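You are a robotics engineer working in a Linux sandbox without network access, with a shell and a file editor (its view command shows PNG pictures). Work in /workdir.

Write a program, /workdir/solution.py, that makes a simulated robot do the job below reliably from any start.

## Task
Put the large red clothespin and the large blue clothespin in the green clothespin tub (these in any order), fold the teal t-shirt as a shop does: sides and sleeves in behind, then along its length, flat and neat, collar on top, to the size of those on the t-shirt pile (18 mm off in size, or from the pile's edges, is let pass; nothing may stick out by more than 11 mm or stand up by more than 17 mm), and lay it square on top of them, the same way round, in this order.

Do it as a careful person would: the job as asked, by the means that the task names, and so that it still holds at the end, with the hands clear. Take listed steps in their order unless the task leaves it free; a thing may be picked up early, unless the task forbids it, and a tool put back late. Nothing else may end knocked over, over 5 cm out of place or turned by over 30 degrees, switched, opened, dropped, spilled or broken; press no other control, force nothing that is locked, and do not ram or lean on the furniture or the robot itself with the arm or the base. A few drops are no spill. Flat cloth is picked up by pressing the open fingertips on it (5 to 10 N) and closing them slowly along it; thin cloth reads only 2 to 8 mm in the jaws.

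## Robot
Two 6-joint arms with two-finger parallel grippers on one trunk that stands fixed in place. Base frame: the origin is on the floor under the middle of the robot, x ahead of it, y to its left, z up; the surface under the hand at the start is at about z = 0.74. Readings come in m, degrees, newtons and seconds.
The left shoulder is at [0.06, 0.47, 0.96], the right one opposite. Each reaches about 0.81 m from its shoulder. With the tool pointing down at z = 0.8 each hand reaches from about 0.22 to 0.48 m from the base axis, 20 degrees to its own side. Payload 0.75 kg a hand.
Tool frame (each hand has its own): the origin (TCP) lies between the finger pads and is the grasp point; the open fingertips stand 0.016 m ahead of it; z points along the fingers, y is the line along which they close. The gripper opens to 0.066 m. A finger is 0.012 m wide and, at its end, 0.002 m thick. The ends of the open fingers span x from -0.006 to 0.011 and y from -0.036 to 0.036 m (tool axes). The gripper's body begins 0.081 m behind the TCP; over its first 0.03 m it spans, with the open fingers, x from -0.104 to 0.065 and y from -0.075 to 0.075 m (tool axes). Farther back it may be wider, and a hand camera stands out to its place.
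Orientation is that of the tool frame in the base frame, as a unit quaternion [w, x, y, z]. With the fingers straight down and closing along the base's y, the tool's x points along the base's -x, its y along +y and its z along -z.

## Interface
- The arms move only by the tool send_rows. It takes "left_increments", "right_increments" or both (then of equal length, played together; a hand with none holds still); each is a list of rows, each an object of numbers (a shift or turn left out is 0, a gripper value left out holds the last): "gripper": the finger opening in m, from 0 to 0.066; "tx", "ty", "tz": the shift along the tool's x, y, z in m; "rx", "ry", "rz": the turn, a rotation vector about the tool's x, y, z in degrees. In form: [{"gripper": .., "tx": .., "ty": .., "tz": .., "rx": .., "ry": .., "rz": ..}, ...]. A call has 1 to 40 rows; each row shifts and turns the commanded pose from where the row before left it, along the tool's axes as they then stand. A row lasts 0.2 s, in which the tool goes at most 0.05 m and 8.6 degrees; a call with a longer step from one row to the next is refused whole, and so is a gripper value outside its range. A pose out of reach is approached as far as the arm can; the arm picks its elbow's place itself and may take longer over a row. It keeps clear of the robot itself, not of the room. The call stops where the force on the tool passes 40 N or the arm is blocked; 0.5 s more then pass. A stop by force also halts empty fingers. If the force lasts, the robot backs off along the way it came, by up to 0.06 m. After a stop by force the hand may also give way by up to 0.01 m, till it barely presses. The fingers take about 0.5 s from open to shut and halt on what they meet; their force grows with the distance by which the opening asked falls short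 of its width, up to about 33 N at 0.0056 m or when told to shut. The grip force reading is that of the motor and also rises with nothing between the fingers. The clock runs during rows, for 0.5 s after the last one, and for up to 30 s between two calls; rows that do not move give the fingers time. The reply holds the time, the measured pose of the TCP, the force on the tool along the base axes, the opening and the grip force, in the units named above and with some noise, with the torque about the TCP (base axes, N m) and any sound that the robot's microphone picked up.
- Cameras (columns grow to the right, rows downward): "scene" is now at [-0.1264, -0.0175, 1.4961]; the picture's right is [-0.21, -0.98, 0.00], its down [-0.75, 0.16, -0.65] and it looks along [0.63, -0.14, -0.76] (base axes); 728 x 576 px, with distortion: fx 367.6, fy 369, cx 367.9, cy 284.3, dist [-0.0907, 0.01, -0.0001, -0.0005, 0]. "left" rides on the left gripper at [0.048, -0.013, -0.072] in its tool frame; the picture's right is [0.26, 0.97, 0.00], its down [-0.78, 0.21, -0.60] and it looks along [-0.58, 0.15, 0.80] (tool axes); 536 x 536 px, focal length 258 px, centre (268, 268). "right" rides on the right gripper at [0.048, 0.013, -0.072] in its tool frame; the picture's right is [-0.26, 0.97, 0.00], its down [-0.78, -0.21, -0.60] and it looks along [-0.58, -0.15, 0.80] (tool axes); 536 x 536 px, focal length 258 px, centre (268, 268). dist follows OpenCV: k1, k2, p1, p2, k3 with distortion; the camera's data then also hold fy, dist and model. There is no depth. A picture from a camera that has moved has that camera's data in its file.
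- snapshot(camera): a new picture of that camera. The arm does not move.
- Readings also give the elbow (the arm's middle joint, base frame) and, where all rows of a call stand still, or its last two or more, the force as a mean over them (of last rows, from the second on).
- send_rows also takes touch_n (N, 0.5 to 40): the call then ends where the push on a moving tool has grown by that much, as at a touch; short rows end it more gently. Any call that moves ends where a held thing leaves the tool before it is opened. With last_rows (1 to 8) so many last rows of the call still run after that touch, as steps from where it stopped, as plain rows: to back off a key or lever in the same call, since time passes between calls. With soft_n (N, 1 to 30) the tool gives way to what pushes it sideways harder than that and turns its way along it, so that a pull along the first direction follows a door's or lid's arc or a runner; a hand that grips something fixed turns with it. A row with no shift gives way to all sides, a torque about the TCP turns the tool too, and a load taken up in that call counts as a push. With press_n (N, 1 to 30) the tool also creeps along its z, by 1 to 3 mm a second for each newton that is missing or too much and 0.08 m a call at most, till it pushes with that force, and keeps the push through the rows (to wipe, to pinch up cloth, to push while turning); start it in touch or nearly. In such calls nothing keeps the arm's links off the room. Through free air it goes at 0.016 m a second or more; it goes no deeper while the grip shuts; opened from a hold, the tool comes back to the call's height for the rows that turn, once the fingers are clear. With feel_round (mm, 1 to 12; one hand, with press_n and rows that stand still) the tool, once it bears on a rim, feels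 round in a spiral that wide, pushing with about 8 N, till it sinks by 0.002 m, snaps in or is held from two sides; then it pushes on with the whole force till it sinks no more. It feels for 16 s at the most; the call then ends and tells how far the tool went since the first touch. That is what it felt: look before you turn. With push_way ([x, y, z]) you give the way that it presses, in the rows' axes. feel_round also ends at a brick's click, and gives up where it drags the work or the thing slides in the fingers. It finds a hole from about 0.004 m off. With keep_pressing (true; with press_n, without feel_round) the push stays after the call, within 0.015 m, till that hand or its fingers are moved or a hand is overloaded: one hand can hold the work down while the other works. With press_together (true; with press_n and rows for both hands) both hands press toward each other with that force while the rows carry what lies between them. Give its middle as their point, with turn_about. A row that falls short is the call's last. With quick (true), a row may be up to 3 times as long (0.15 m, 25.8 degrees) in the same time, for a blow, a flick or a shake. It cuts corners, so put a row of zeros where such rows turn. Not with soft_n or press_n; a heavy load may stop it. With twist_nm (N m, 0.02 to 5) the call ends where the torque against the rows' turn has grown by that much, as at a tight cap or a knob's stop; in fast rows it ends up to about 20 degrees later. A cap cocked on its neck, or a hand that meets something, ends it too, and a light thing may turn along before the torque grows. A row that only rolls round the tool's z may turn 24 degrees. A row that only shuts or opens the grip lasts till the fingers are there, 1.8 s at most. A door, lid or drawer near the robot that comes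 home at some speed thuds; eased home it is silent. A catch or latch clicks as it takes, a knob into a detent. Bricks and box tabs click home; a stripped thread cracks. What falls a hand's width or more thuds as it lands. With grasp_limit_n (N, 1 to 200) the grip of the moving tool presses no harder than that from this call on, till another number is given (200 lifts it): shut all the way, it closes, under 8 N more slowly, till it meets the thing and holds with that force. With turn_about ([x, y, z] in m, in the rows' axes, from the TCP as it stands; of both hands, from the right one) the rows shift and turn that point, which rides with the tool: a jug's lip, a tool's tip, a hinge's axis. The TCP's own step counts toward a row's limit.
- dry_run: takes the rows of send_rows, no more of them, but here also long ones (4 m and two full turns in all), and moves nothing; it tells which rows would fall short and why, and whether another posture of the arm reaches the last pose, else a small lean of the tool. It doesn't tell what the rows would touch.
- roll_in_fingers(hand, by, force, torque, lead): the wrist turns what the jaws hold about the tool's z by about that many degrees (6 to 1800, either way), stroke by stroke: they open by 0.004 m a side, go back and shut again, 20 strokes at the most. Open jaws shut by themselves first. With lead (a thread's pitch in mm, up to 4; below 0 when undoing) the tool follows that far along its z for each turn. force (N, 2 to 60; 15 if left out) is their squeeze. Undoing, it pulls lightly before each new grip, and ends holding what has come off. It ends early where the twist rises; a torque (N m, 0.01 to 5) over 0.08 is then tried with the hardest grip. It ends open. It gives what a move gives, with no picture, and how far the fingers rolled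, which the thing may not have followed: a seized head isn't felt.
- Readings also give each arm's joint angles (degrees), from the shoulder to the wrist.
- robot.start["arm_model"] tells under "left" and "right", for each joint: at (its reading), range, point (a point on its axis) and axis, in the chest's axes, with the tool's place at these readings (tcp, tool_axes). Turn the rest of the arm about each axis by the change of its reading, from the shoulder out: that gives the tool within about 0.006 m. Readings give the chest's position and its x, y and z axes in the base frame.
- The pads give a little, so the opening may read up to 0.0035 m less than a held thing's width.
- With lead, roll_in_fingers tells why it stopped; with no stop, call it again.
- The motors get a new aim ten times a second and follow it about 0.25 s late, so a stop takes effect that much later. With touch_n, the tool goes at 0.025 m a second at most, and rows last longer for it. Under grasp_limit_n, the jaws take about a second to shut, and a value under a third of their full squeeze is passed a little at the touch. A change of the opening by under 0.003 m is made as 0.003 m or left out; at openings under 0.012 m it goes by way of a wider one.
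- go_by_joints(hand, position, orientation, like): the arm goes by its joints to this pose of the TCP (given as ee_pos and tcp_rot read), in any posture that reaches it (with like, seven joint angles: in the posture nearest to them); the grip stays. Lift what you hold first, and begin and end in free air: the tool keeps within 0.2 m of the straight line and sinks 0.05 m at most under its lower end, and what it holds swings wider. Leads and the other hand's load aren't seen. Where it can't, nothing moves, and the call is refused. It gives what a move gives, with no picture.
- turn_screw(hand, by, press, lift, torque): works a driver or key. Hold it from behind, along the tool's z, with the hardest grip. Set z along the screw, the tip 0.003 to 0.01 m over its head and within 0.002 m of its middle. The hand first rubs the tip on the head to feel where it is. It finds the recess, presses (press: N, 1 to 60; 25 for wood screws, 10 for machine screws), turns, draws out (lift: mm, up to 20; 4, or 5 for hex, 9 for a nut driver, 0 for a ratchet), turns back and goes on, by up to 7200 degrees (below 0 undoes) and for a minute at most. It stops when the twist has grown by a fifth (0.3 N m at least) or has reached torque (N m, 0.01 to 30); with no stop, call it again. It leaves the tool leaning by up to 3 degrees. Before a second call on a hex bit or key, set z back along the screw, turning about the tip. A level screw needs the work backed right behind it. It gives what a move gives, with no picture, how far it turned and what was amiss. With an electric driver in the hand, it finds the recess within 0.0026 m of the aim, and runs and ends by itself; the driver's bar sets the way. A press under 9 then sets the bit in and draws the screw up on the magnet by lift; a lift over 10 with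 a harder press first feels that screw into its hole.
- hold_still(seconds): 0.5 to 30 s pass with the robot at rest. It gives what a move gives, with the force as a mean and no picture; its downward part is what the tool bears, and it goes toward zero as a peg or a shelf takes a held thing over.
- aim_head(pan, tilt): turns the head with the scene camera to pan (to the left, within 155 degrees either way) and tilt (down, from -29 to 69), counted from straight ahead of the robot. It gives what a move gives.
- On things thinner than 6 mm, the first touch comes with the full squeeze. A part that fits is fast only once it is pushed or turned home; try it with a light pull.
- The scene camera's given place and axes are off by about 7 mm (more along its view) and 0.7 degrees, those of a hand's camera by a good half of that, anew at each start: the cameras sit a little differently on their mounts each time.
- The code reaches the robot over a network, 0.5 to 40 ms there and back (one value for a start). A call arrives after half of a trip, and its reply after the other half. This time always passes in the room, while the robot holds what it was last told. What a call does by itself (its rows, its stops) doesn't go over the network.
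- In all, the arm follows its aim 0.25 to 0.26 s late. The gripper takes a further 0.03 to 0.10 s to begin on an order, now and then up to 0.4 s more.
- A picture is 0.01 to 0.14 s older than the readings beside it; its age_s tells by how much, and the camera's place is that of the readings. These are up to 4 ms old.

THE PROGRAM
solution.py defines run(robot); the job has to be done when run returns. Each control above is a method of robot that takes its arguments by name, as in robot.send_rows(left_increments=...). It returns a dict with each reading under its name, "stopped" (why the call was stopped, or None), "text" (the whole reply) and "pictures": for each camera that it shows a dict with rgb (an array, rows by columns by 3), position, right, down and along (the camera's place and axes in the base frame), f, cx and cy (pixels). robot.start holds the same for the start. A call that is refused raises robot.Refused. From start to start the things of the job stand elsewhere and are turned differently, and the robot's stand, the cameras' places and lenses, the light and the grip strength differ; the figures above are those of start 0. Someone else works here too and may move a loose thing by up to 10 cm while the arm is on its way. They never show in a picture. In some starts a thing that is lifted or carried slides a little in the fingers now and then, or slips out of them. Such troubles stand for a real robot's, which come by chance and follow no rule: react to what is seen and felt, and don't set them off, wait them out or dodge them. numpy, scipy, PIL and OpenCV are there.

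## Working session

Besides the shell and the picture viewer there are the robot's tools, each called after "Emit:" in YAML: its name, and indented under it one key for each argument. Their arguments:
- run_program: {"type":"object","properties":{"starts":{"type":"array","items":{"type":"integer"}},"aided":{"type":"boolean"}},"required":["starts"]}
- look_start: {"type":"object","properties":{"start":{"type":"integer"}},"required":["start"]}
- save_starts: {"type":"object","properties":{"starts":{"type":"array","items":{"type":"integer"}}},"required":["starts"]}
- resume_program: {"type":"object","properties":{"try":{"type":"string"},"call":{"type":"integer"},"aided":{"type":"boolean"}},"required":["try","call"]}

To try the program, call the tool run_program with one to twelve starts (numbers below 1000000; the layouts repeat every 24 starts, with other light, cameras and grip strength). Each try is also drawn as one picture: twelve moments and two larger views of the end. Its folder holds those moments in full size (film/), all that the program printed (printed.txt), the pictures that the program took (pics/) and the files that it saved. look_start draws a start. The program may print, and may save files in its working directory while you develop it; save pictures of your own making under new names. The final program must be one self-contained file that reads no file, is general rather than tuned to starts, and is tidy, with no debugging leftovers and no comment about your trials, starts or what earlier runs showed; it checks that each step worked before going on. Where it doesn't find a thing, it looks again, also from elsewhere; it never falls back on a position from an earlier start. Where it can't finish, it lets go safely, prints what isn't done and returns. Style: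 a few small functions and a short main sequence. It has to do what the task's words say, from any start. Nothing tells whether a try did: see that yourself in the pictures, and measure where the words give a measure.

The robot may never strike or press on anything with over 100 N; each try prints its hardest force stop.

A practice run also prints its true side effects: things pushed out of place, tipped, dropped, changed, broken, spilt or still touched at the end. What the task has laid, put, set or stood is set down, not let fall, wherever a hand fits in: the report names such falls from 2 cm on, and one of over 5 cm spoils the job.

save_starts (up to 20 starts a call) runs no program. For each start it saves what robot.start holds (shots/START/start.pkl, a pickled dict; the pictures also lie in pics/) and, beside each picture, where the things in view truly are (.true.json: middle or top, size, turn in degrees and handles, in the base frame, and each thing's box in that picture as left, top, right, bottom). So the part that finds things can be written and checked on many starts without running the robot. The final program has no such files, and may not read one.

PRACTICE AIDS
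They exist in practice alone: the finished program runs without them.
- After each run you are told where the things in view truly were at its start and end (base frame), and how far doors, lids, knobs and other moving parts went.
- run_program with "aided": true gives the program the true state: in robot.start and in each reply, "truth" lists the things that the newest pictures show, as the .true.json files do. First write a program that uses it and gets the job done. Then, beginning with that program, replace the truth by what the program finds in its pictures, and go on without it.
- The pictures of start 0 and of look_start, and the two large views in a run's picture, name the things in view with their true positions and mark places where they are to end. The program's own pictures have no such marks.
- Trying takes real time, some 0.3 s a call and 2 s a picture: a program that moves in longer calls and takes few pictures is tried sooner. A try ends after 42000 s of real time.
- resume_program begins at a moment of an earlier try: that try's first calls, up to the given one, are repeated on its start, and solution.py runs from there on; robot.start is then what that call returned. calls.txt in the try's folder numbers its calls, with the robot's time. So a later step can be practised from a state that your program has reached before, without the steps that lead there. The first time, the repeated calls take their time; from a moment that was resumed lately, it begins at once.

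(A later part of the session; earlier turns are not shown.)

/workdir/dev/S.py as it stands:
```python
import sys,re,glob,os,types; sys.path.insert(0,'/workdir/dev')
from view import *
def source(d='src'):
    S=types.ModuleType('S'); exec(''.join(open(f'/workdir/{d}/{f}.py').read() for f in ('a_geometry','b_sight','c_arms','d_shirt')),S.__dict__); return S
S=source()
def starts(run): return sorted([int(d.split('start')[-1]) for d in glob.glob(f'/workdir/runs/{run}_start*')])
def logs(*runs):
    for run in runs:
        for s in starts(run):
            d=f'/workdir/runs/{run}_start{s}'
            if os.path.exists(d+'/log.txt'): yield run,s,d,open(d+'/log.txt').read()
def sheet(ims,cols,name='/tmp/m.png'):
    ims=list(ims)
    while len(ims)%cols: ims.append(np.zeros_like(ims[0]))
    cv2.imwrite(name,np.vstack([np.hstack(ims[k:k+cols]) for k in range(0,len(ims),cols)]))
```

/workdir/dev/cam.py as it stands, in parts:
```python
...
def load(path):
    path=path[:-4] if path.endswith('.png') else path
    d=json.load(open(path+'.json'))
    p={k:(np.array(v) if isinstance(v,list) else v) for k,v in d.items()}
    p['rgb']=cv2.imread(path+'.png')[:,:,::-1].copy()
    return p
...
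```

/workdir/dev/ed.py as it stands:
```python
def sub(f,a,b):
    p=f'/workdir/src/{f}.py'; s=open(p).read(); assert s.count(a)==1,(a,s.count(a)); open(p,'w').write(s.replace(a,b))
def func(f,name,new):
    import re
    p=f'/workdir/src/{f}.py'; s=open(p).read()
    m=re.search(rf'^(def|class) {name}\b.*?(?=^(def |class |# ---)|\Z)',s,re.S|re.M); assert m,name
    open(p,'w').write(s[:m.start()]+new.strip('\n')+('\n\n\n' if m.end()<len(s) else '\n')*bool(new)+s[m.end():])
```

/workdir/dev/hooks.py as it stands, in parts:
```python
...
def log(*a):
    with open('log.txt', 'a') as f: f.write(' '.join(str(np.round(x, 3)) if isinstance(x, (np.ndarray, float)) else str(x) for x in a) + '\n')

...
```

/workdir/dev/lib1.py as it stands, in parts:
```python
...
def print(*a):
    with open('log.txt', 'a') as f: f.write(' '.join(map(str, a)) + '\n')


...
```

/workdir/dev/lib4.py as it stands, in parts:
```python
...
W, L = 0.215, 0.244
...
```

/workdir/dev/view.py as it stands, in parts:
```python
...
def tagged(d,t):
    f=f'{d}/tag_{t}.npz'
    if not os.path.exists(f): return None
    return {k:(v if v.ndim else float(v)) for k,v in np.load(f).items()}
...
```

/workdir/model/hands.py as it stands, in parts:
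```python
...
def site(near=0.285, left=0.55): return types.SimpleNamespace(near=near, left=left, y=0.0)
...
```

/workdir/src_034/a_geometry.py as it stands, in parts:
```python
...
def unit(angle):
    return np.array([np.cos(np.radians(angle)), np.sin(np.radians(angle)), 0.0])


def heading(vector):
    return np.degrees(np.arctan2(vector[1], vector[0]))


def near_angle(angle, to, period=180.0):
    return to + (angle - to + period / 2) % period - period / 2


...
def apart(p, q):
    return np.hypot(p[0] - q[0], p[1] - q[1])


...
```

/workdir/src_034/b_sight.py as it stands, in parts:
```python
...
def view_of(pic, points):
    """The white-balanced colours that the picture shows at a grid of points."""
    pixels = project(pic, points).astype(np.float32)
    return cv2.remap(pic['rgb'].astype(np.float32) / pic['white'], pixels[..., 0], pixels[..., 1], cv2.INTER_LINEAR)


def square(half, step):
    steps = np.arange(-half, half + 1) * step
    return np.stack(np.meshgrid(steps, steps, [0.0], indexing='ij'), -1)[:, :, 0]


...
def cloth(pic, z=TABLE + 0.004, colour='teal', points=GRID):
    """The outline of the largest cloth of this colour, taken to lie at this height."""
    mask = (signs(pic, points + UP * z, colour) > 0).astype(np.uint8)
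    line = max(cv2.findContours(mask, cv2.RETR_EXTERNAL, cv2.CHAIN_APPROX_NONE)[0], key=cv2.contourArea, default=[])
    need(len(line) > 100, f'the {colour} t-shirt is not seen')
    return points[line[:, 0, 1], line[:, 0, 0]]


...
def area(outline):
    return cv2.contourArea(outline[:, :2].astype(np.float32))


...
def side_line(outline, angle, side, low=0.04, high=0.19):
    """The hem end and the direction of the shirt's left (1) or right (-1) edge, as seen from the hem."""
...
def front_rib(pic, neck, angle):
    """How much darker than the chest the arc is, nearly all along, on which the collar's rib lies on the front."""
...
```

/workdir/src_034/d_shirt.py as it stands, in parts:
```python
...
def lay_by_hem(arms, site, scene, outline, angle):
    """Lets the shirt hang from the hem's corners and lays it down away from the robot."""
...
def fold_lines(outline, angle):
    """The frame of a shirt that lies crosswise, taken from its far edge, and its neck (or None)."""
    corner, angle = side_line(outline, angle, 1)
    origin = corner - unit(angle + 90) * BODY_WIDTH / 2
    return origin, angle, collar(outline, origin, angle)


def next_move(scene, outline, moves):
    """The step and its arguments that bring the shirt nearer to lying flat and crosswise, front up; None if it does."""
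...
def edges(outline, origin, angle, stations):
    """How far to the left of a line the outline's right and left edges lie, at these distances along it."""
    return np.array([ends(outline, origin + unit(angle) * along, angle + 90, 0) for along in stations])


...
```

View /tmp/m.png

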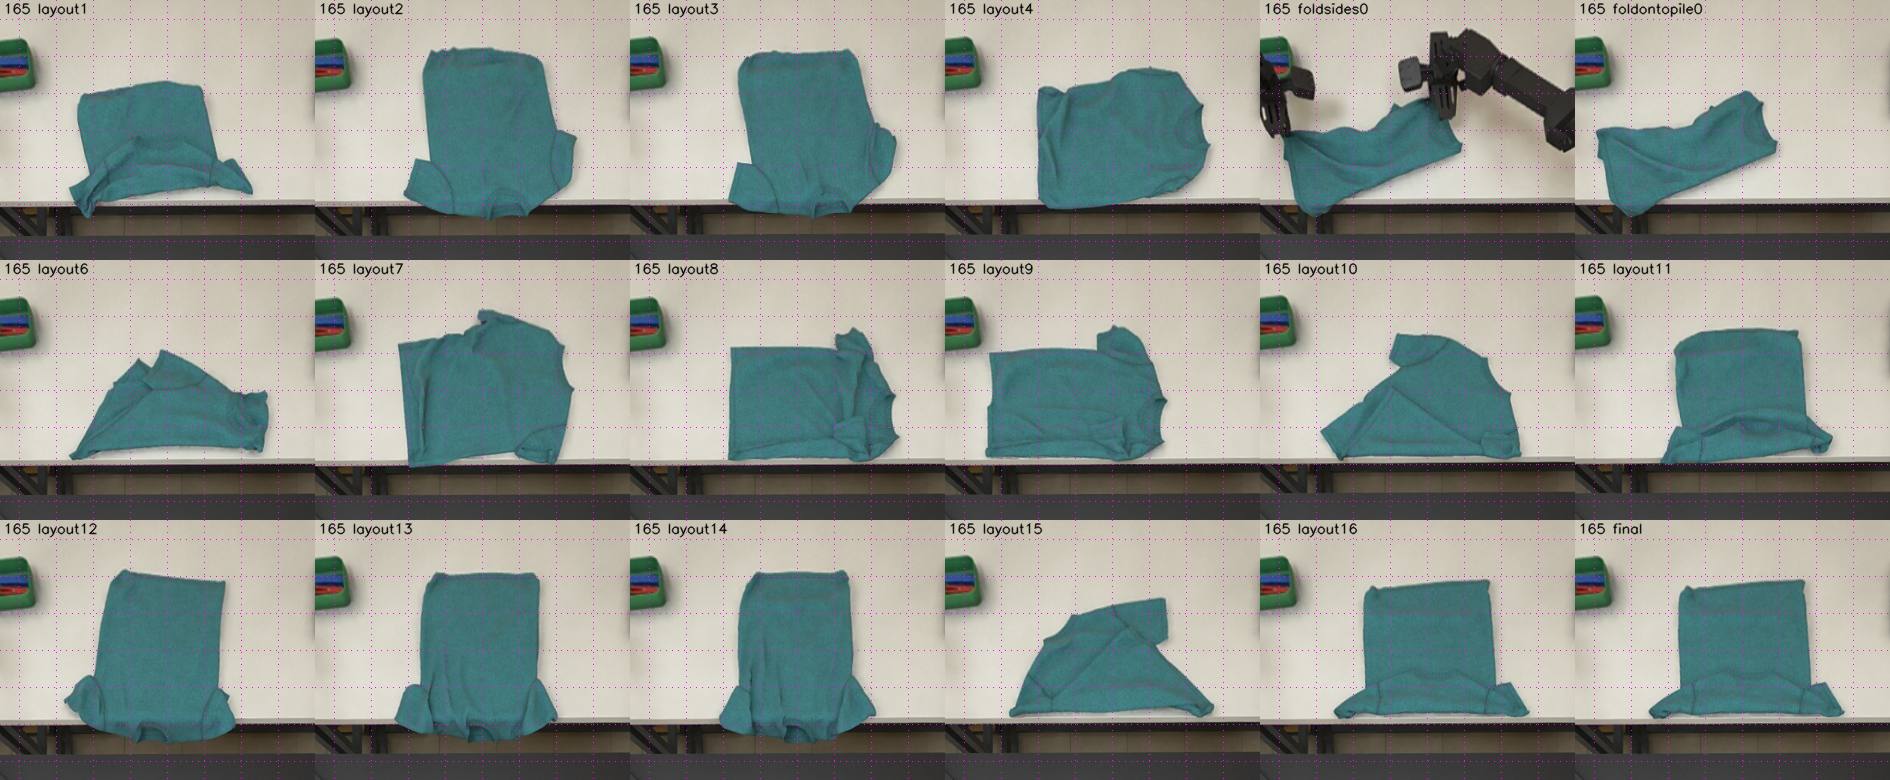

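```bash
cd /workdir; cat > /tmp/h1.py <<'E'
import sys,pickle; sys.path.insert(0,'/workdir/dev')
from S import *
R=[]
runs=sorted({d.split('/')[-1][:3] for d in glob.glob('/workdir/runs/*')})
for run,s,d,L in logs(*runs):
    last=None
    for m in re.finditer(r'snap scene (layout\d+) own=(\[.*?\]\]) neck=(\[.*?\]) open=(\S+)',L):
        o,n=np.array(eval(m[2])),np.array(eval(m[3]))
        if last is not None and abs(o-last).max()<0.01: continue
        last=o
        try: out=S.cloth(tagged(d,m[1]))
        except Exception as e: continue
        prev=re.findall(r'>> (spread|turn_over|lay_by_hem|draw_left|lay_by_side|fold_sides|pull_off)(.*)',L[:m.start()])
        nxt=re.search(r'>> (spread|turn_over|lay_by_hem|draw_left|lay_by_side|fold_sides)',L[m.start():])
        R.append(dict(name=f'{run} {s} {m[1]}',d=d,tag=m[1],out=out,own=o,neck=n,open=float(m[4]),prev=prev and prev[-1][0]+('-' if prev[-1][1].endswith('-1]') else ''),next=nxt and nxt[1],rest=L[m.start():]))
print(len(R)); pickle.dump(R,open('/tmp/hem.pkl','wb'))
E
python3 /tmp/h1.py; cat > /tmp/h2.py <<'E'
import sys,pickle; sys.path.insert(0,'/workdir/dev')
from S import *
R=pickle.load(open('/tmp/hem.pkl','rb'))
shape = np.array([(0, v) for v in np.linspace(-1, 1, 11)] + [(u, v) for u in np.linspace(0.03, 0.15, 5) for v in (-1, 1)])
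A=np.arange(-270,90,3); W=np.array([0.168,0.16,0.152,0.144])
for r in R:
    outline=r['out']; tree=S.cKDTree(outline); M=[]
    for angle in A:
        u, v = S.unit(angle), S.unit(angle + 90)
        start = np.percentile(outline @ u, 5)
        across = outline[outline @ u < start + 0.1] @ v
        origin = u * start + v * (across.max() + across.min()) / 2
        M.append(tree.query(origin + shape[:, :1] * u + shape[:, 1:] * v * W[:,None,None])[0].mean(1))
    r['M']=np.array(M)
    h=(r['own'][0]+r['own'][1])/2; t=S.heading(r['own'][0]-r['own'][1])+90
    if (outline.mean(0)-h)@S.unit(t)<0: t+=180
    r['true']=t; r['hw']=S.apart(*r['own'][:2]); r['depth']=h@S.unit(t)-np.percentile(outline@S.unit(t),5)
pickle.dump(R,open('/tmp/hem.pkl','wb'))
for pen in (1,0.2,0.15,0.1,0.05):
    txt=''
    for thr in (0.008,0.0095,0.011,0.013):
        good=bad=0
        for r in R:
            M=r['M']+pen*(0.168-W); a=A[M.min(1).argmin()]
            if M.min()<thr and S.area(r['out'])>0.085:
                ok=abs(S.near_angle(a-r['true'],0,360))<20 and r['hw']>0.24 and r['depth']<0.05
                good+=ok; bad+=not ok
        txt+=f' thr {thr}: {good}/{bad}'
    print(pen,txt)
E
python3 /tmp/h2.py
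```

```text
905
1  thr 0.008: 540/10 thr 0.0095: 554/13 thr 0.011: 567/18 thr 0.013: 577/37
0.2  thr 0.008: 563/13 thr 0.0095: 571/18 thr 0.011: 573/24 thr 0.013: 580/42
0.15  thr 0.008: 564/15 thr 0.0095: 571/23 thr 0.011: 574/27 thr 0.013: 580/45
0.1  thr 0.008: 565/18 thr 0.0095: 571/24 thr 0.011: 574/33 thr 0.013: 580/47
0.05  thr 0.008: 567/23 thr 0.0095: 572/27 thr 0.011: 576/39 thr 0.013: 581/47
```

```bash
cd /workdir; sed -n '/^def panel/,/^$/p' dev/view.py; cat > /tmp/h3.py <<'E'
import sys,pickle; sys.path.insert(0,'/workdir/dev')
from S import *
R=pickle.load(open('/tmp/hem.pkl','rb'))
A=np.arange(-270,90,3); W=np.array([0.168,0.16,0.152,0.144]); ims=[]
def nm(m): return 'FOLD' if m is None else m[0].__name__+''.join(f' {x}' for x in m[1:])
for r in R:
    p=None; mv=[]
    res=[(A[M.min(1).argmin()],M.min()) for M in (r['M'][:,:1],r['M'][:,[0,2]]+[0,0.0028])]
    if res[0]==res[1]: continue
    p=tagged(r['d'],r['tag'])
    for x in res:
        S.hem_angle=lambda o: x
        try: mv.append(S.next_move(p,r['out'],[1]))
        except S.Miss: mv.append((S.need,))
    if (mv[0] and mv[0][0])!=(mv[1] and mv[1][0]):
        pts=np.array([0.5,0,0.745])-S.square(110,0.0036)[30:-20]
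        im=np.uint8(np.clip(S.view_of(p,pts)*230,0,255))[:,:,::-1].copy()
        for k,t in enumerate((r['name'],nm(mv[0])+f' {res[0][1]:.4f}',nm(mv[1])+f' {res[1][1]:.4f} a{S.area(r["out"]):.3f}')): cv2.putText(im,t,(2,12+12*k),0,0.38,(0,0,200),1)
        ims.append(im)
print(len(ims)); sheet(ims,8)
E
python3 /tmp/h3.py
```

```text
def panel(d,t,box):
    x0,x1,y0,y1,res,z=box; raw=t.startswith('@'); p=tagged(d,t.lstrip('@'))
    H,W=len(np.arange(x1,x0,-res)),len(np.arange(y1,y0,-res))
    if p is None: return np.zeros((H,W,3),np.uint8)
    if raw:
        im=p['rgb']
        if im.shape[1]>600: im=im[20:450,150:650]
        im=cv2.resize(im,(W,H),interpolation=cv2.INTER_AREA)
    else:
        im=ortho(p,z,x0,x1,y0,y1,res)
        for x in np.arange(-1,1.01,0.1):
            r=int(round((x1-x)/res)); c=int(round((y1-x)/res))
            if 0<=r<H: im[r,::6]=(255,0,255)
            if 0<=c<W: im[::6,c]=(255,0,255)
    im=im.copy(); cv2.putText(im,d.split('start')[-1]+' '+t,(3,13),0,0.45,(0,0,0),1,cv2.LINE_AA)
    return im[:,:,::-1]
if __name__=='__main__':
    run=sys.argv[1]; starts=sys.argv[2].split(','); tags=sys.argv[3].split(',')
    box=[0.2,0.8,-0.33,0.33,0.0025,0.745]; cols=int(os.environ.get('COLS',0))
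    for k,v in enumerate(sys.argv[4:]): box[k]=float(v)
    if starts==['all']: starts=sorted([d.split('start')[-1] for d in glob.glob(f'/workdir/runs/{run}_start*')],key=int)
    ims=[panel(f'/workdir/runs/{run}_start{s}',t,box) for s in starts for t in tags]
    cols=cols or len(tags)
    while len(ims)%cols: ims.append(np.zeros_like(ims[0]))
    cv2.imwrite('/tmp/m.png',np.vstack([np.hstack(ims[k:k+cols]) for k in range(0,len(ims),cols)]))
15
```

View /tmp/m.png

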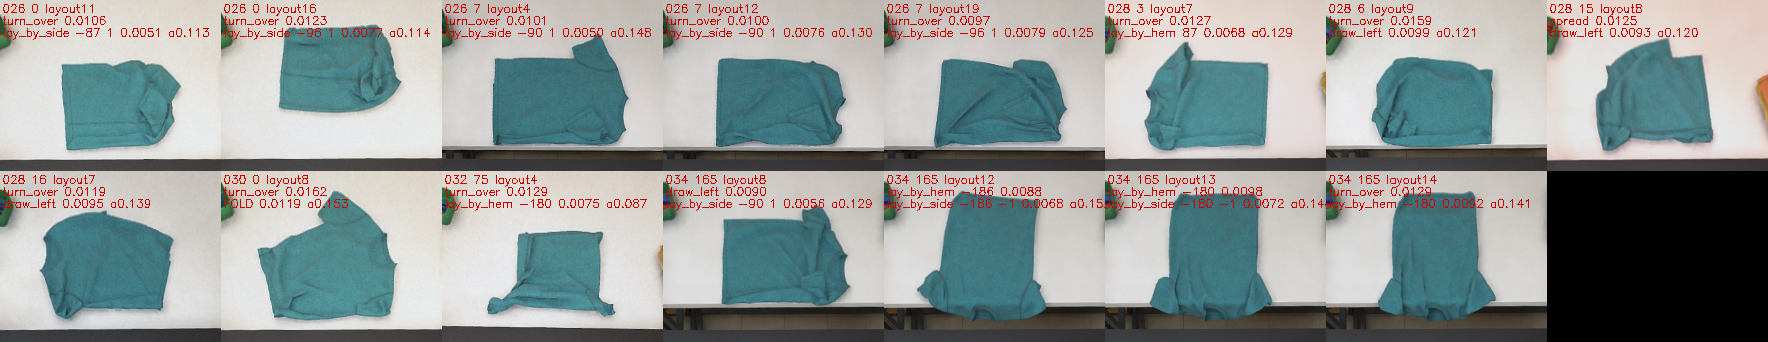

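```bash
cd /workdir/dev; cat > /tmp/e1.py <<'E'
from ed import sub, func
sub('b_sight','''        return tree.query(origin + shape[:, :1] * u + shape[:, 1:] * v * 0.168)[0].mean()
''','''        return min(tree.query(origin + shape[:, :1] * u + shape[:, 1:] * v * half)[0].mean() + doubt
                   for half, doubt in ((0.168, 0), (0.152, 0.0028)))
''')
E
PYTHONPATH=. python3 /tmp/e1.py; cd ..; cat > /tmp/h4.py <<'E'
import sys,pickle; sys.path.insert(0,'/workdir/dev')
from S import *
R=pickle.load(open('/tmp/hem.pkl','rb'))
A=np.arange(-270,90,3); F=[]
for r in R:
    M=r['M'][:,[0,2]]+[0,0.0028]; x=(A[M.min(1).argmin()],M.min()); S.hem_angle=lambda o: x
    if not(x[1]<0.013 and abs(x[0]+90)<30) or r['name']<'024': continue
    p=tagged(r['d'],r['tag'])
    if S.next_move(p,r['out'],[1]) is not None: continue
    o,ax,n=S.fold_lines(r['out'],x[0]); u,v=((r['out']-o)@S.unit(ax+k) for k in (0,90))
    e=v[(u>0.02)&(u<0.24)&(v>0.1)]
    rest=r['rest']; res=re.search(r'MISS (\w+) (.*)|snap scene end\w+ .*top=(\S+)',rest)
    res='' if r['next']!='fold_sides' or not res else res[3] or res[2][:22]
    F.append((round(v.max()-0.1725,3),round(x[1],4),round((n-o)@S.unit(ax+90),3),round(e.std(),4),round(S.area(r['out']),3),r['name'],res,p))
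print(len(F)); print(np.percentile([f[:5] for f in F],[0,3,10,50,90,97,100],axis=0).round(4))
sel=[f for f in F if f[0]<0.07 or f[1]>0.0075 or abs(f[2])>0.03 or f[3]>0.006]; ims=[]
for f in sorted(sel,key=lambda f:f[0]):
    pts=np.array([0.53,0,0.745])-S.square(110,0.003)[10:-10]
    im=np.uint8(np.clip(S.view_of(f[-1],pts)*230,0,255))[:,:,::-1].copy()
    for k,t in enumerate((f[5],' '.join(map(str,f[:4])),f[6])): cv2.putText(im,t,(2,12+12*k),0,0.38,(0,0,200),1)
    ims.append(im)
print(len(ims)); sheet(ims,8)
E
python3 /tmp/h4.py
```

```text
159
[[ 0.      0.002  -0.04    0.0005  0.139 ]
 [ 0.042   0.0027 -0.026   0.0006  0.1447]
 [ 0.0648  0.0035 -0.0202  0.0007  0.149 ]
 [ 0.086   0.0049 -0.004   0.0012  0.161 ]
 [ 0.098   0.0065  0.009   0.0024  0.167 ]
 [ 0.1023  0.0076  0.0178  0.0053  0.1693]
 [ 0.108   0.0119  0.034   0.019   0.174 ]]
30
```

View /tmp/m.png

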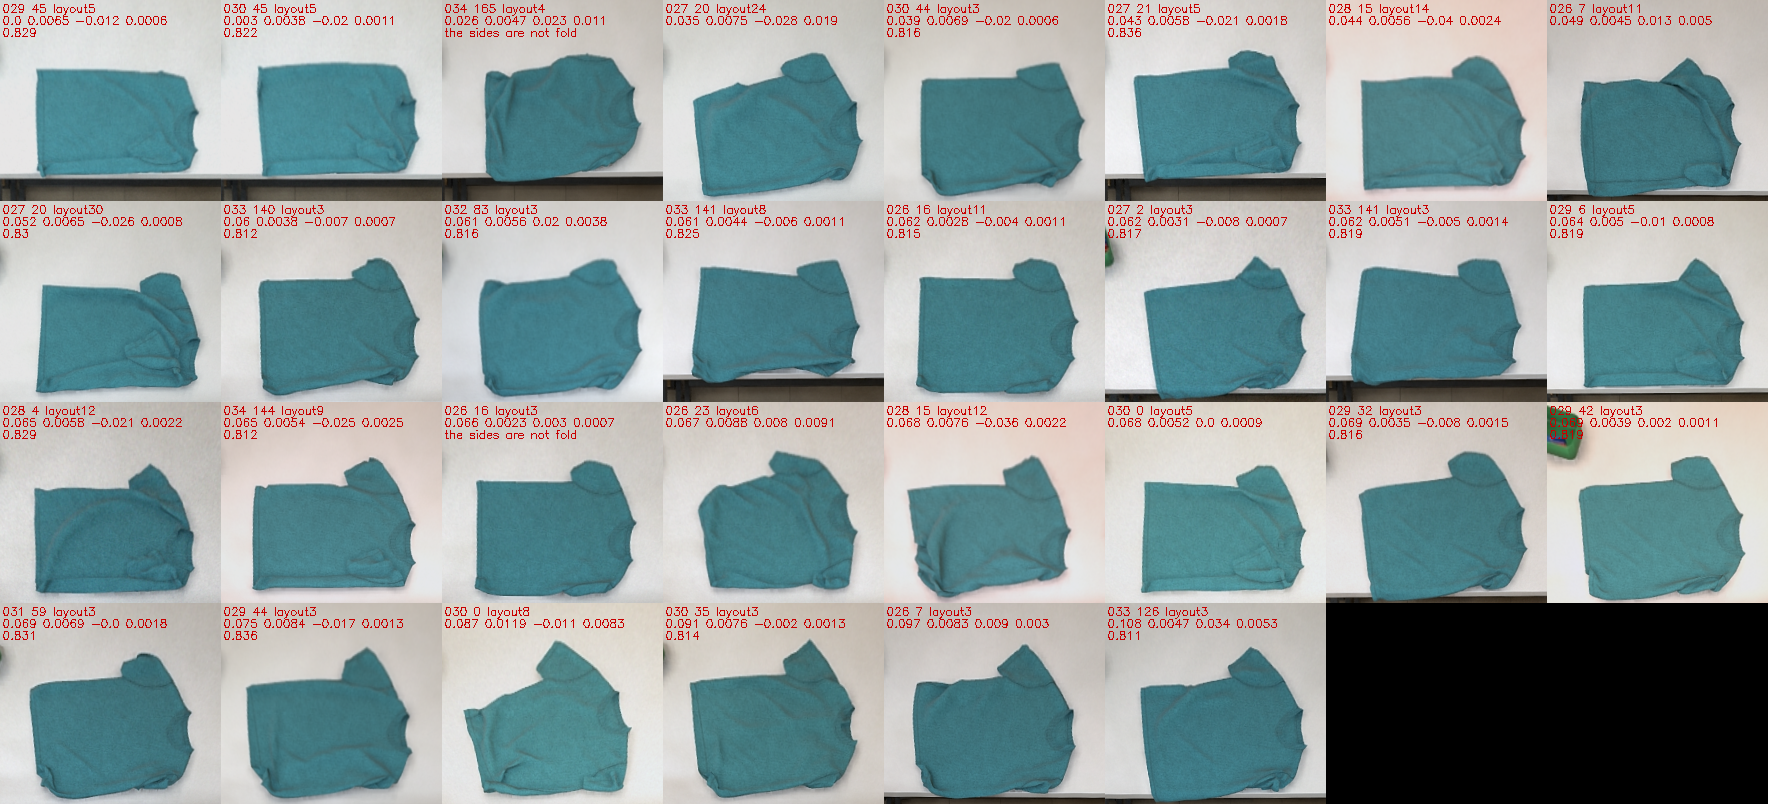

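```bash
cd /workdir/dev; cat > /tmp/e1.py <<'E'
from ed import sub, func
sub('d_shirt','''        straight = size > 0.135 and neck is not None and abs((neck - origin) @ unit(axis + 90)) < 0.04
        if straight and front_rib(scene, neck, axis) > 0.027:
            return None
        if straight or misfit < 0.0095:
''','''        if size > 0.135 and neck is not None and lies_ready(scene, outline, origin, axis, neck):
            return None
        if neck is not None or misfit < 0.0095:
''')
sub('d_shirt','''def next_move(''','''def lies_ready(scene, outline, origin, angle, neck):
    """Whether the far edge is straight, the collar in the middle and the front up."""
    u, v = ((outline - origin) @ unit(angle + turn) for turn in (0, 90))
    straight = v[(abs(u - 0.13) < 0.11) & (v > 0.1)].std() < 0.0045
    return straight and abs((neck - origin) @ unit(angle + 90)) < 0.04 and front_rib(scene, neck, angle) > 0.027


def next_move(''')
sub('d_shirt','''    span, end = apart(*points.values()), min(site.near + 0.39, 0.685)
''','''    span, end = apart(*points.values()), min(site.near + 0.39, 0.685)
    span += np.clip(0.305 - span, 0, 0.018)
''')
E
PYTHONPATH=. python3 /tmp/e1.py; cd ..; cat > /tmp/v3.py <<'E'
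import sys; sys.path.insert(0,'/workdir/dev')
from S import *
ims=[]
for run,s,d,L in logs(*sys.argv[1:]):
    for m in re.finditer(r'snap right (checksideR\d)[^$]*?snap scene end.*top=(\S+)',L):
        im=tagged(d,m[1])['rgb']; im=np.rot90(im,1)[:,:,::-1]; im=cv2.resize(im,(450,450)).copy()
        t=re.search(r'TOP.*',m[0]); cv2.putText(im,f'{s} {m[2]} {t and t[0]}',(4,16),0,0.55,(0,0,255),1); ims.append(im)
sheet(ims,4)
E
python3 /tmp/v3.py 034; python3 - <<'E'
import re,glob,numpy as np
sp=[]
for f in glob.glob('/workdir/runs/03*/log.txt'):
    m=re.search(r">> lay_by_hem.*\n>> pinch \['pic', (\{.*?\})",open(f).read())
    if m: p=eval(m[1]); sp.append(np.linalg.norm(np.subtract(*p.values())))
print(np.percentile(sp,[0,10,25,50,75,100]).round(3))
E
```

```text
[0.294 0.305 0.312 0.316 0.32  0.33 ]
```

View /tmp/m.png

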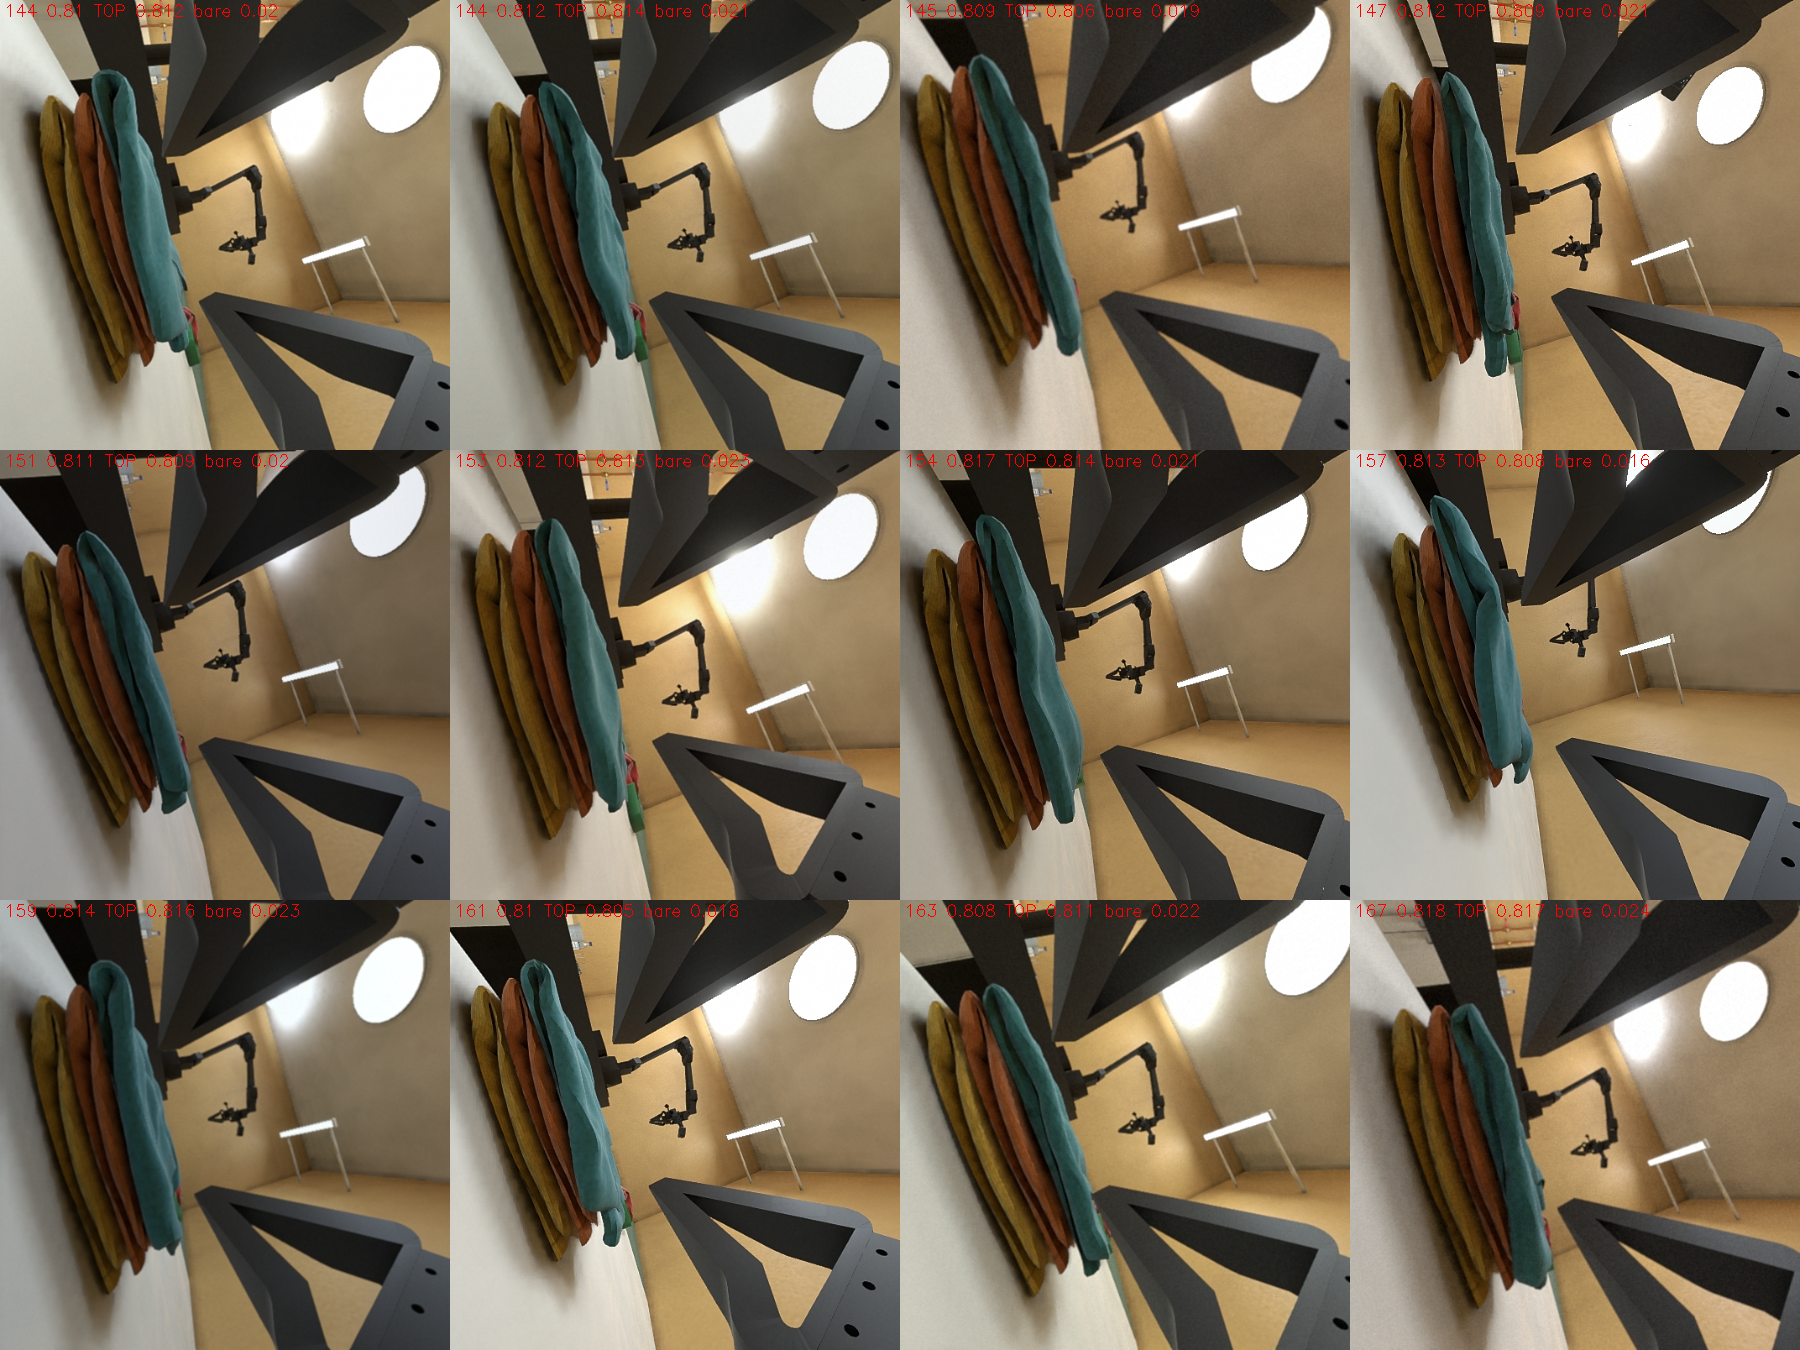

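```bash
cd /workdir; cat > /tmp/o1.py <<'E'
import sys; sys.path.insert(0,'/workdir/dev')
from S import *
rows=[]
for run,s,d,L in logs(*sys.argv[1:]):
    for m in re.finditer(r'snap scene (foldontopile\d) own=(\[.*?\]\]) neck=(\[.*?\]).*\n(?:(?!.*foldontopile\d own).*\n)*?.*snap scene (end\d) own=(\[.*?\]\]) neck=(\[.*?\]).*top=(\S+)',L):
        B=m[0]; so,sn,eo,en=(np.array(eval(m[k])) for k in (2,3,5,6))
        a=eval(re.search(r'>> lay_on_pile (.*)',B)[1]); (_,ang,mid),(pm,py)=a[:2]; mid=np.array(mid); pm=np.array(pm)
        u=S.unit(ang); U=S.unit(py); V=S.unit(py+90)
        ta=[float(x) for x in re.findall(r'<< tips_aside (.*)',B)]
        hs=(mid-so[:2].mean(0))@u; ns=(sn-mid)@u
        he=(eo[:2].mean(0)-pm)@U; ne=(en-pm)@U
        nd=len(re.findall('DRAPE',B)); hz=float(re.search(r'HORIZON (.*)',B)[1]) if 'HORIZON' in B else 0
        dr=[(np.array(eval(x[0])),np.array(eval(x[1]))) for x in re.findall(r'drapeevenly\d own=(\[.*?\]\]) neck=(\[.*?\])',B)]
        nips=len(re.findall(r'#\d+ t=',B[B.index('>> take_middle'):B.index('DRAPE')]))
        rows.append((s%24,run,s,*(round(x*1000) for x in (hs-ns,he-ne,he-ne-(hs-ns),*ta[:2],he,ne,(eo[:2].mean(0)-pm)@V,(en-pm)@V)),nd,hz,nips,[round((o[:2].mean(0)-n)@U*1000) for o,n in dr]))
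print('lay run s | strip h-n, end h-n, change | ta L R | hemU neckU hemV neckV | drapes hor calls')
for r in sorted(rows): print(*(f'{x:>5}' if not isinstance(x,list) else x for x in r))
X=np.array([r[3:-1] for r in rows],float); print(X.mean(0).round(1),X.std(0).round(1)); print(np.corrcoef(X.T)[[1,2,7,8]].round(2))
E
python3 /tmp/o1.py 031 032 033 034
```

```text
lay run s | strip h-n, end h-n, change | ta L R | hemU neckU hemV neckV | drapes hor calls
    0   031    48    23    23     0    11    -4   118    95     5     4     2   0.0    12 [21, 23]
    0   034   144    22    14    -9    11    -4   121   108     0     6     3  -0.5    12 [3, 9, 11]
    0   034   144    23    27     4    11    -4   125    97    16    -5     4  -0.5    18 [24, 22, 24, 25]
    1   032    73    12     9    -3    -3     8   122   113    14    -1     2     0    10 [5, 6]
    1   034   145    21    20    -1    -2     6   120   100    -6    17     1  -2.0    12 [17]
    3   034   147     4    21    18     1     0   138   117   -14   -11     2   4.0    12 [15, 17]
    4   031    52    20    21     1    13   -12   122   100     3    16     1  -2.0    10 [23]
    4   032    76    17    24     7    15   -16   123    98    17    36     1     0    10 [25]
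    4   033   124     9    35    26    12   -11   122    86    15    21     2  -1.5    18 [41, 38]
    4   033   124    17     8    -8    14   -13   119   111    12    10     2  -2.0    18 [3, 9]
    5   033   125    18    14    -4    -3   -10   121   106    23     4     3   1.5    18 [14, 14, 12]
    6   031    54    15    19     4    -7     7   129   110     2     2     2   0.0    10 [15, 17]
    6   033   126    16    22     6    -8     5   117    94    -2   -36     3   0.0    18 [16, 16, 17]
    7   031    55    28    18   -11    -3     6   120   102     4   -21     2  -2.0    10 [17, 17]
    7   034   151    28    17   -11    -7     3   130   113    -9    14     2  -2.0    12 [12, 13]
    8   033   128    14    12    -2    -8     5   122   111     8     3     2  -0.5    18 [11, 11]
    9   034   153    24     9   -15     1     1   120   111   -11   -12     3   2.0    12 [3, 7, 5]
   10   032    82    20    11    -9     0     8   128   117    34     9     2     0    10 [11, 11]
   10   034   154    11   -13   -24    -1     7   107   119    17   -10     2   0.0    20 [-12, -13]
   11   031    59     6    37    31    13    -6   119    82     0     7     3   0.5    12 [44, 40, 39]
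   11   032    83     1     9     8    11    -3   116   106     7    19     4     0    10 [7, 13, 11, 10]
   11   032   107    19    36    17    10    -8   126    91    12    -5     2     0    12 [37, 34]
   11   033   131    18    29    11    11    -9   125    97     8    14     2   1.0    12 [29, 27]
   12   031    60    13    16     4     7    -2   111    95     8    15     4   3.5    42 [10, 11, 9, 14]
   13   031    61    19    13    -6     6   -16   120   106     2    25     2  -5.0    10 [13, 12]
   13   034   157    20    28     8     5   -16   125    97    15   -20     2  -4.5    18 [23, 27]
   14   033   134    16    27    10   -11    -2   131   104     2   -12     4   0.0    12 [13, 21, 20, 21]
   15   032    87    18    24     6    15   -10   123    99    -3    26     2     0    10 [19, 24]
   15   034   159     5    -3    -8    15   -11   109   112    20   -22     2   0.0    18 [-6, -4]
   16   033   136    11    26    14   -17     6   138   112    18     1     2  -0.5    24 [18, 20]
   17   031    65    22     7   -15    -8    13   124   117    -6    13     2  -1.0    10 [2, 4]
   17   034   161    24    29     6   -10    14   126    97   -13     1     3  -2.0    18 [19, 25, 25]
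   18   033   138    11    -3   -13    -5     3   109   111    -7     9     2   0.0    18 [-4, -5]
   19   032    91    25    19    -5     8    -4   119    99    -3     6     2     0    12 [11, 20]
   19   034   163    18     8   -10     0    -6   121   112    14     8     2  -2.5    12 [3, 0]
   20   031    68    33    34     0     8    -5   125    91    10    -3     2  -2.0    12 [27, 31]
   20   032    92    30    22    -7     8    -6   125   103   -28    29     1     0    10 [14]
   20   033   140    34    33    -1     5    -5   122    89    -2    -1     2  -2.0    18 [28, 28]
   21   031    69    21    18    -4     4     2   118   100    15   -14     2   0.0    14 [5, 17]
   21   032    93    19     9   -10     7     0   100    91    16   -34     1     0    10 [4]
   21   032   117    19    12    -8     6    -4   123   112    41    -1     3     0    12 [-5, 6, 16]
   21   033   141    19    17    -2     4    -2   113    96    12    -7     1  -0.5    18 [19]
   21   033   141    22    21    -1     3    -1   116    95     5    20     2  -0.5    12 [22, 25]
   22   031    70     3     0    -3    10   -11   106   106     9   -13     2   1.0    14 [1, 0]
   22   032    94    10    17     8     8   -13   121   104   -14     9     4     0    12 [12, 14, 17, 17]
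   22   033   142    25    32     7    11   -14   125    93     8   -28     4   1.0    18 [27, 30, 28, 30]
   23   031    71    22    18    -4     8    -3   119   101    25    18     2   0.0    42 [18, 17]
   23   034   167    12    11    -1     7    -6   126   115    -5    19     4   0.5    12 [11, 10, 9, 7]
[ 17.9  17.9   0.    3.9  -3.  120.9 102.9   6.1   2.6   2.3  -0.4  14.9] [ 7.3 10.6 10.5  8.   7.6  7.2  9.  12.7 16.1  0.9  1.6  6.7]
[[ 0.36  1.    0.75  0.14 -0.22  0.55 -0.73 -0.14  0.07  0.08 -0.12 -0.02]
 [-0.34  0.75  1.    0.19 -0.29  0.41 -0.56 -0.06  0.08  0.23  0.16  0.04]
 [-0.14 -0.14 -0.06  0.14 -0.13 -0.16  0.03  1.   -0.17 -0.04 -0.04  0.26]
 [ 0.01  0.07  0.08  0.22 -0.18  0.21  0.07 -0.17  1.   -0.14 -0.12 -0.03]]
```

```bash
cd /workdir; cat > /tmp/o2.py <<'E'
import sys; sys.path.insert(0,'/workdir/dev')
from S import *
rows=[]
for run,s,d,L in logs(*sys.argv[1:]):
    for B in L.split('>> fold_sides')[1:]:
        m=re.search(r'snap scene (foldontopile\d)',B)
        if not m or '<< pinch' not in B[:m.start()]: continue
        B=B[:m.start()]; i=B.index('<< pinch')
        w=lambda h,T:[round(float(x)*1000,1) for x in re.findall(rf'r=\d+ {h} .* w=(\S+)',T) if float(x)<0.02]
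        o=S.cloth(tagged(d,m[1]),0.748)
        try:
            cs,an=zip(*(S.side_line(o,S.STRIP_ANGLE,k,0.08,0.36) for k in (1,-1))); og,an=np.mean(cs,0),np.mean(an)
            W=(np.diff(S.edges(o,og,an,(0.02,0.12,0.24,0.34,0.42)))[:,0]*1000).astype(int); pt=round(np.ptp(o@S.unit(an+90))*1000)
        except S.Miss: continue
        rows.append((min(w('l',B[i:])[:1]+w('r',B[i:])[:1]),s%24,run,s,w('l',B[:i]),w('l',B[i:])[:1],w('r',B[:i]),w('r',B[i:])[:1],W.tolist(),pt))
print(len(rows))
for r in sorted(rows):
    if r[0]<2.9 or r[-1]>212 or r[1]==21 or len(r[4])>1: print(*r)
E
python3 /tmp/o2.py 028 029 030 031 032 033 034
```

```text
91
2.3 6 030 6 [4.9] [2.3] [3.8] [3.4] [161, 187, 196, 193, 189] 209
2.3 6 033 126 [2.6, 2.6, 2.6] [2.3] [6.1] [2.9] [222, 198, 186, 177, 178] 241
3.0 6 028 6 [3.8] [3.4] [4.9] [3.0] [211, 201, 194, 192, 190] 218
3.0 11 029 35 [2.2, 5.9] [3.3] [5.6] [3.0] [205, 196, 196, 193, 191] 206
3.0 21 034 165 [6.1] [3.0] [3.4] [3.4] [249, 196, 156, 175, 183] 253
3.1 9 029 33 [5.1] [4.4] [6.6] [3.1] [199, 195, 199, 201, 204] 213
3.1 11 032 107 [2.1, 3.1, 7.0] [3.4] [5.2] [3.1] [198, 200, 196, 191, 189] 203
3.1 18 033 138 [3.1, 5.5] [3.1] [5.5] [3.4] [220, 199, 198, 194, 190] 222
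3.2 0 028 0 [3.7] [3.6] [6.4] [3.2] [225, 207, 192, 185, 167] 228
3.2 21 029 45 [5.3] [3.2] [5.1] [3.2] [194, 178, 172, 176, 165] 196
3.2 21 032 117 [6.2] [3.2] [6.5] [3.2] [195, 194, 190, 194, 198] 208
3.2 21 033 141 [5.5] [3.2] [5.8] [3.3] [195, 194, 194, 196, 198] 203
3.3 5 028 5 [3.1, 4.4] [3.3] [4.4] [4.0] [201, 201, 203, 196, 184] 211
3.4 3 028 3 [3.2, 4.3] [4.1] [6.2] [3.4] [192, 196, 194, 192, 193] 200
3.4 21 032 93 [4.2] [3.6] [6.5] [3.4] [204, 198, 188, 201, 209] 216
3.5 15 032 87 [2.3, 3.9] [3.5] [6.6] [3.5] [191, 188, 195, 193, 195] 205
3.6 11 033 131 [2.1, 2.4, 3.9] [3.6] [4.8] [4.2] [186, 186, 192, 187, 188] 195
3.6 21 030 45 [5.3] [4.9] [7.0] [3.6] [188, 190, 196, 196, 187] 207
3.8 21 031 69 [4.8] [4.2] [0.0, 3.8] [3.8] [214, 208, 193, 215, 232] 241
4.0 5 028 5 [4.2] [4.0] [4.8] [4.6] [224, 192, 189, 192, 197] 225
4.3 21 033 141 [4.7] [4.3] [5.4] [4.8] [229, 207, 193, 191, 184] 231
```

```bash
cd /workdir; ls runs/034_start145/pics | tail -12; cat runs/034_start145/pics/$(ls runs/034_start145/pics | grep 'scene.json' | tail -1); echo; tail -32 runs/034_start145/calls.txt | cut -c1-200; ls runs/034_start145/film; cat dev/pk2.py dev/mk.py; sed -n 1,20p dev/view.py
```

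```text
146_scene.json
146_scene.png
148_scene.json
148_scene.png
149_scene.json
149_scene.png
151_scene.json
151_scene.png
157_scene.json
157_scene.png
159_scene.json
159_scene.png
{"position": [-0.1207, -0.0001, 1.5019], "right": [-0.0015, -1.0, 0.0], "down": [-0.7185, 0.0011, -0.6955], "along": [0.6955, -0.001, -0.7185], "f": 404.6, "cx": 367.9, "cy": 284.3, "fy": 406.1, "dist": [-0.0907, 0.01, -0.0001, -0.0005, 0], "model": "radial", "age_s": 0.039}
106 205.9 s snapshot
107 205.9 s snapshot
108 206.9 s send_rows
109 214.8 s send_rows
110 218.9 s send_rows
111 227.5 s send_rows
112 236.0 s send_rows
113 241.1 s send_rows
114 244.8 s send_rows
115 244.9 s snapshot
116 249.1 s send_rows
117 249.1 s snapshot
118 249.3 s snapshot
119 257.6 s send_rows
120 260.4 s send_rows
121 260.4 s snapshot
122 268.9 s send_rows
123 271.0 s send_rows
124 271.0 s snapshot
125 273.8 s send_rows
126 273.9 s snapshot
127 274.0 s snapshot
128 277.5 s send_rows
129 277.5 s snapshot
130 278.5 s send_rows
131 281.1 s send_rows
132 283.6 s send_rows
133 284.5 s send_rows
134 287.3 s send_rows
135 287.3 s snapshot
136 290.7 s send_rows
137 290.7 s snapshot
00_0s.png
01_20s.png
02_45s.png
03_55s.png
04_83s.png
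05_119s.png
06_156s.png
07_194s.png
08_249s.png
09_271s.png
10_278s.png
11_291s.png
"""pk2.py run…: all packets (end1, end2, …) in the pile's frame"""
from S import *
res=float(os.environ.get('RES',0.00075)); half=int(0.165/res); ims=[]
for run,s,d,L in logs(*sys.argv[1:]):
    for m in re.finditer(r'snap scene (end\d)(.*)',L):
        c,yaw=eval(re.findall(r'<< box (.*)',L[:m.start()])[-1]); top=re.search(r'top=(\S+)',m[2])
        g=S.square(half,res); pts=S.at(c,0.795)-g[...,:1]*S.unit(yaw)-g[...,1:2]*S.unit(yaw+90)
        im=np.clip(S.view_of(tagged(d,m[1]),pts)*250,0,255).astype(np.uint8)[:,:,::-1].copy()
        a,b=int(0.122/res),int(0.1075/res)
        for y in (-a,a): im[half+y,half-b:half+b:4]=(255,0,255)
        for x in (-b,b): im[half-a:half+a:4,half+x]=(255,0,255)
        cv2.putText(im,f'{s} ({s%24}) {m[1]} {top and top[1]}',(2,13),0,0.45,(0,0,200),1,cv2.LINE_AA); ims.append(im)
sheet(ims,4)
import sys
open('/workdir/solution.py','w').write('\n'.join(open(f).read() for f in sys.argv[1:]))
"""view.py run starts tags [x0 x1 y0 y1 res z]: top views of tagged pictures, one row a start"""
import sys, glob, os; sys.path.insert(0,'/workdir/dev')
from cam import *
def tagged(d,t):
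    f=f'{d}/tag_{t}.npz'
    if not os.path.exists(f): return None
    return {k:(v if v.ndim else float(v)) for k,v in np.load(f).items()}
def panel(d,t,box):
    x0,x1,y0,y1,res,z=box; raw=t.startswith('@'); p=tagged(d,t.lstrip('@'))
    H,W=len(np.arange(x1,x0,-res)),len(np.arange(y1,y0,-res))
    if p is None: return np.zeros((H,W,3),np.uint8)
    if raw:
        im=p['rgb']
        if im.shape[1]>600: im=im[20:450,150:650]
        im=cv2.resize(im,(W,H),interpolation=cv2.INTER_AREA)
    else:
        im=ortho(p,z,x0,x1,y0,y1,res)
        for x in np.arange(-1,1.01,0.1):
            r=int(round((x1-x)/res)); c=int(round((y1-x)/res))
            if 0<=r<H: im[r,::6]=(255,0,255)
```

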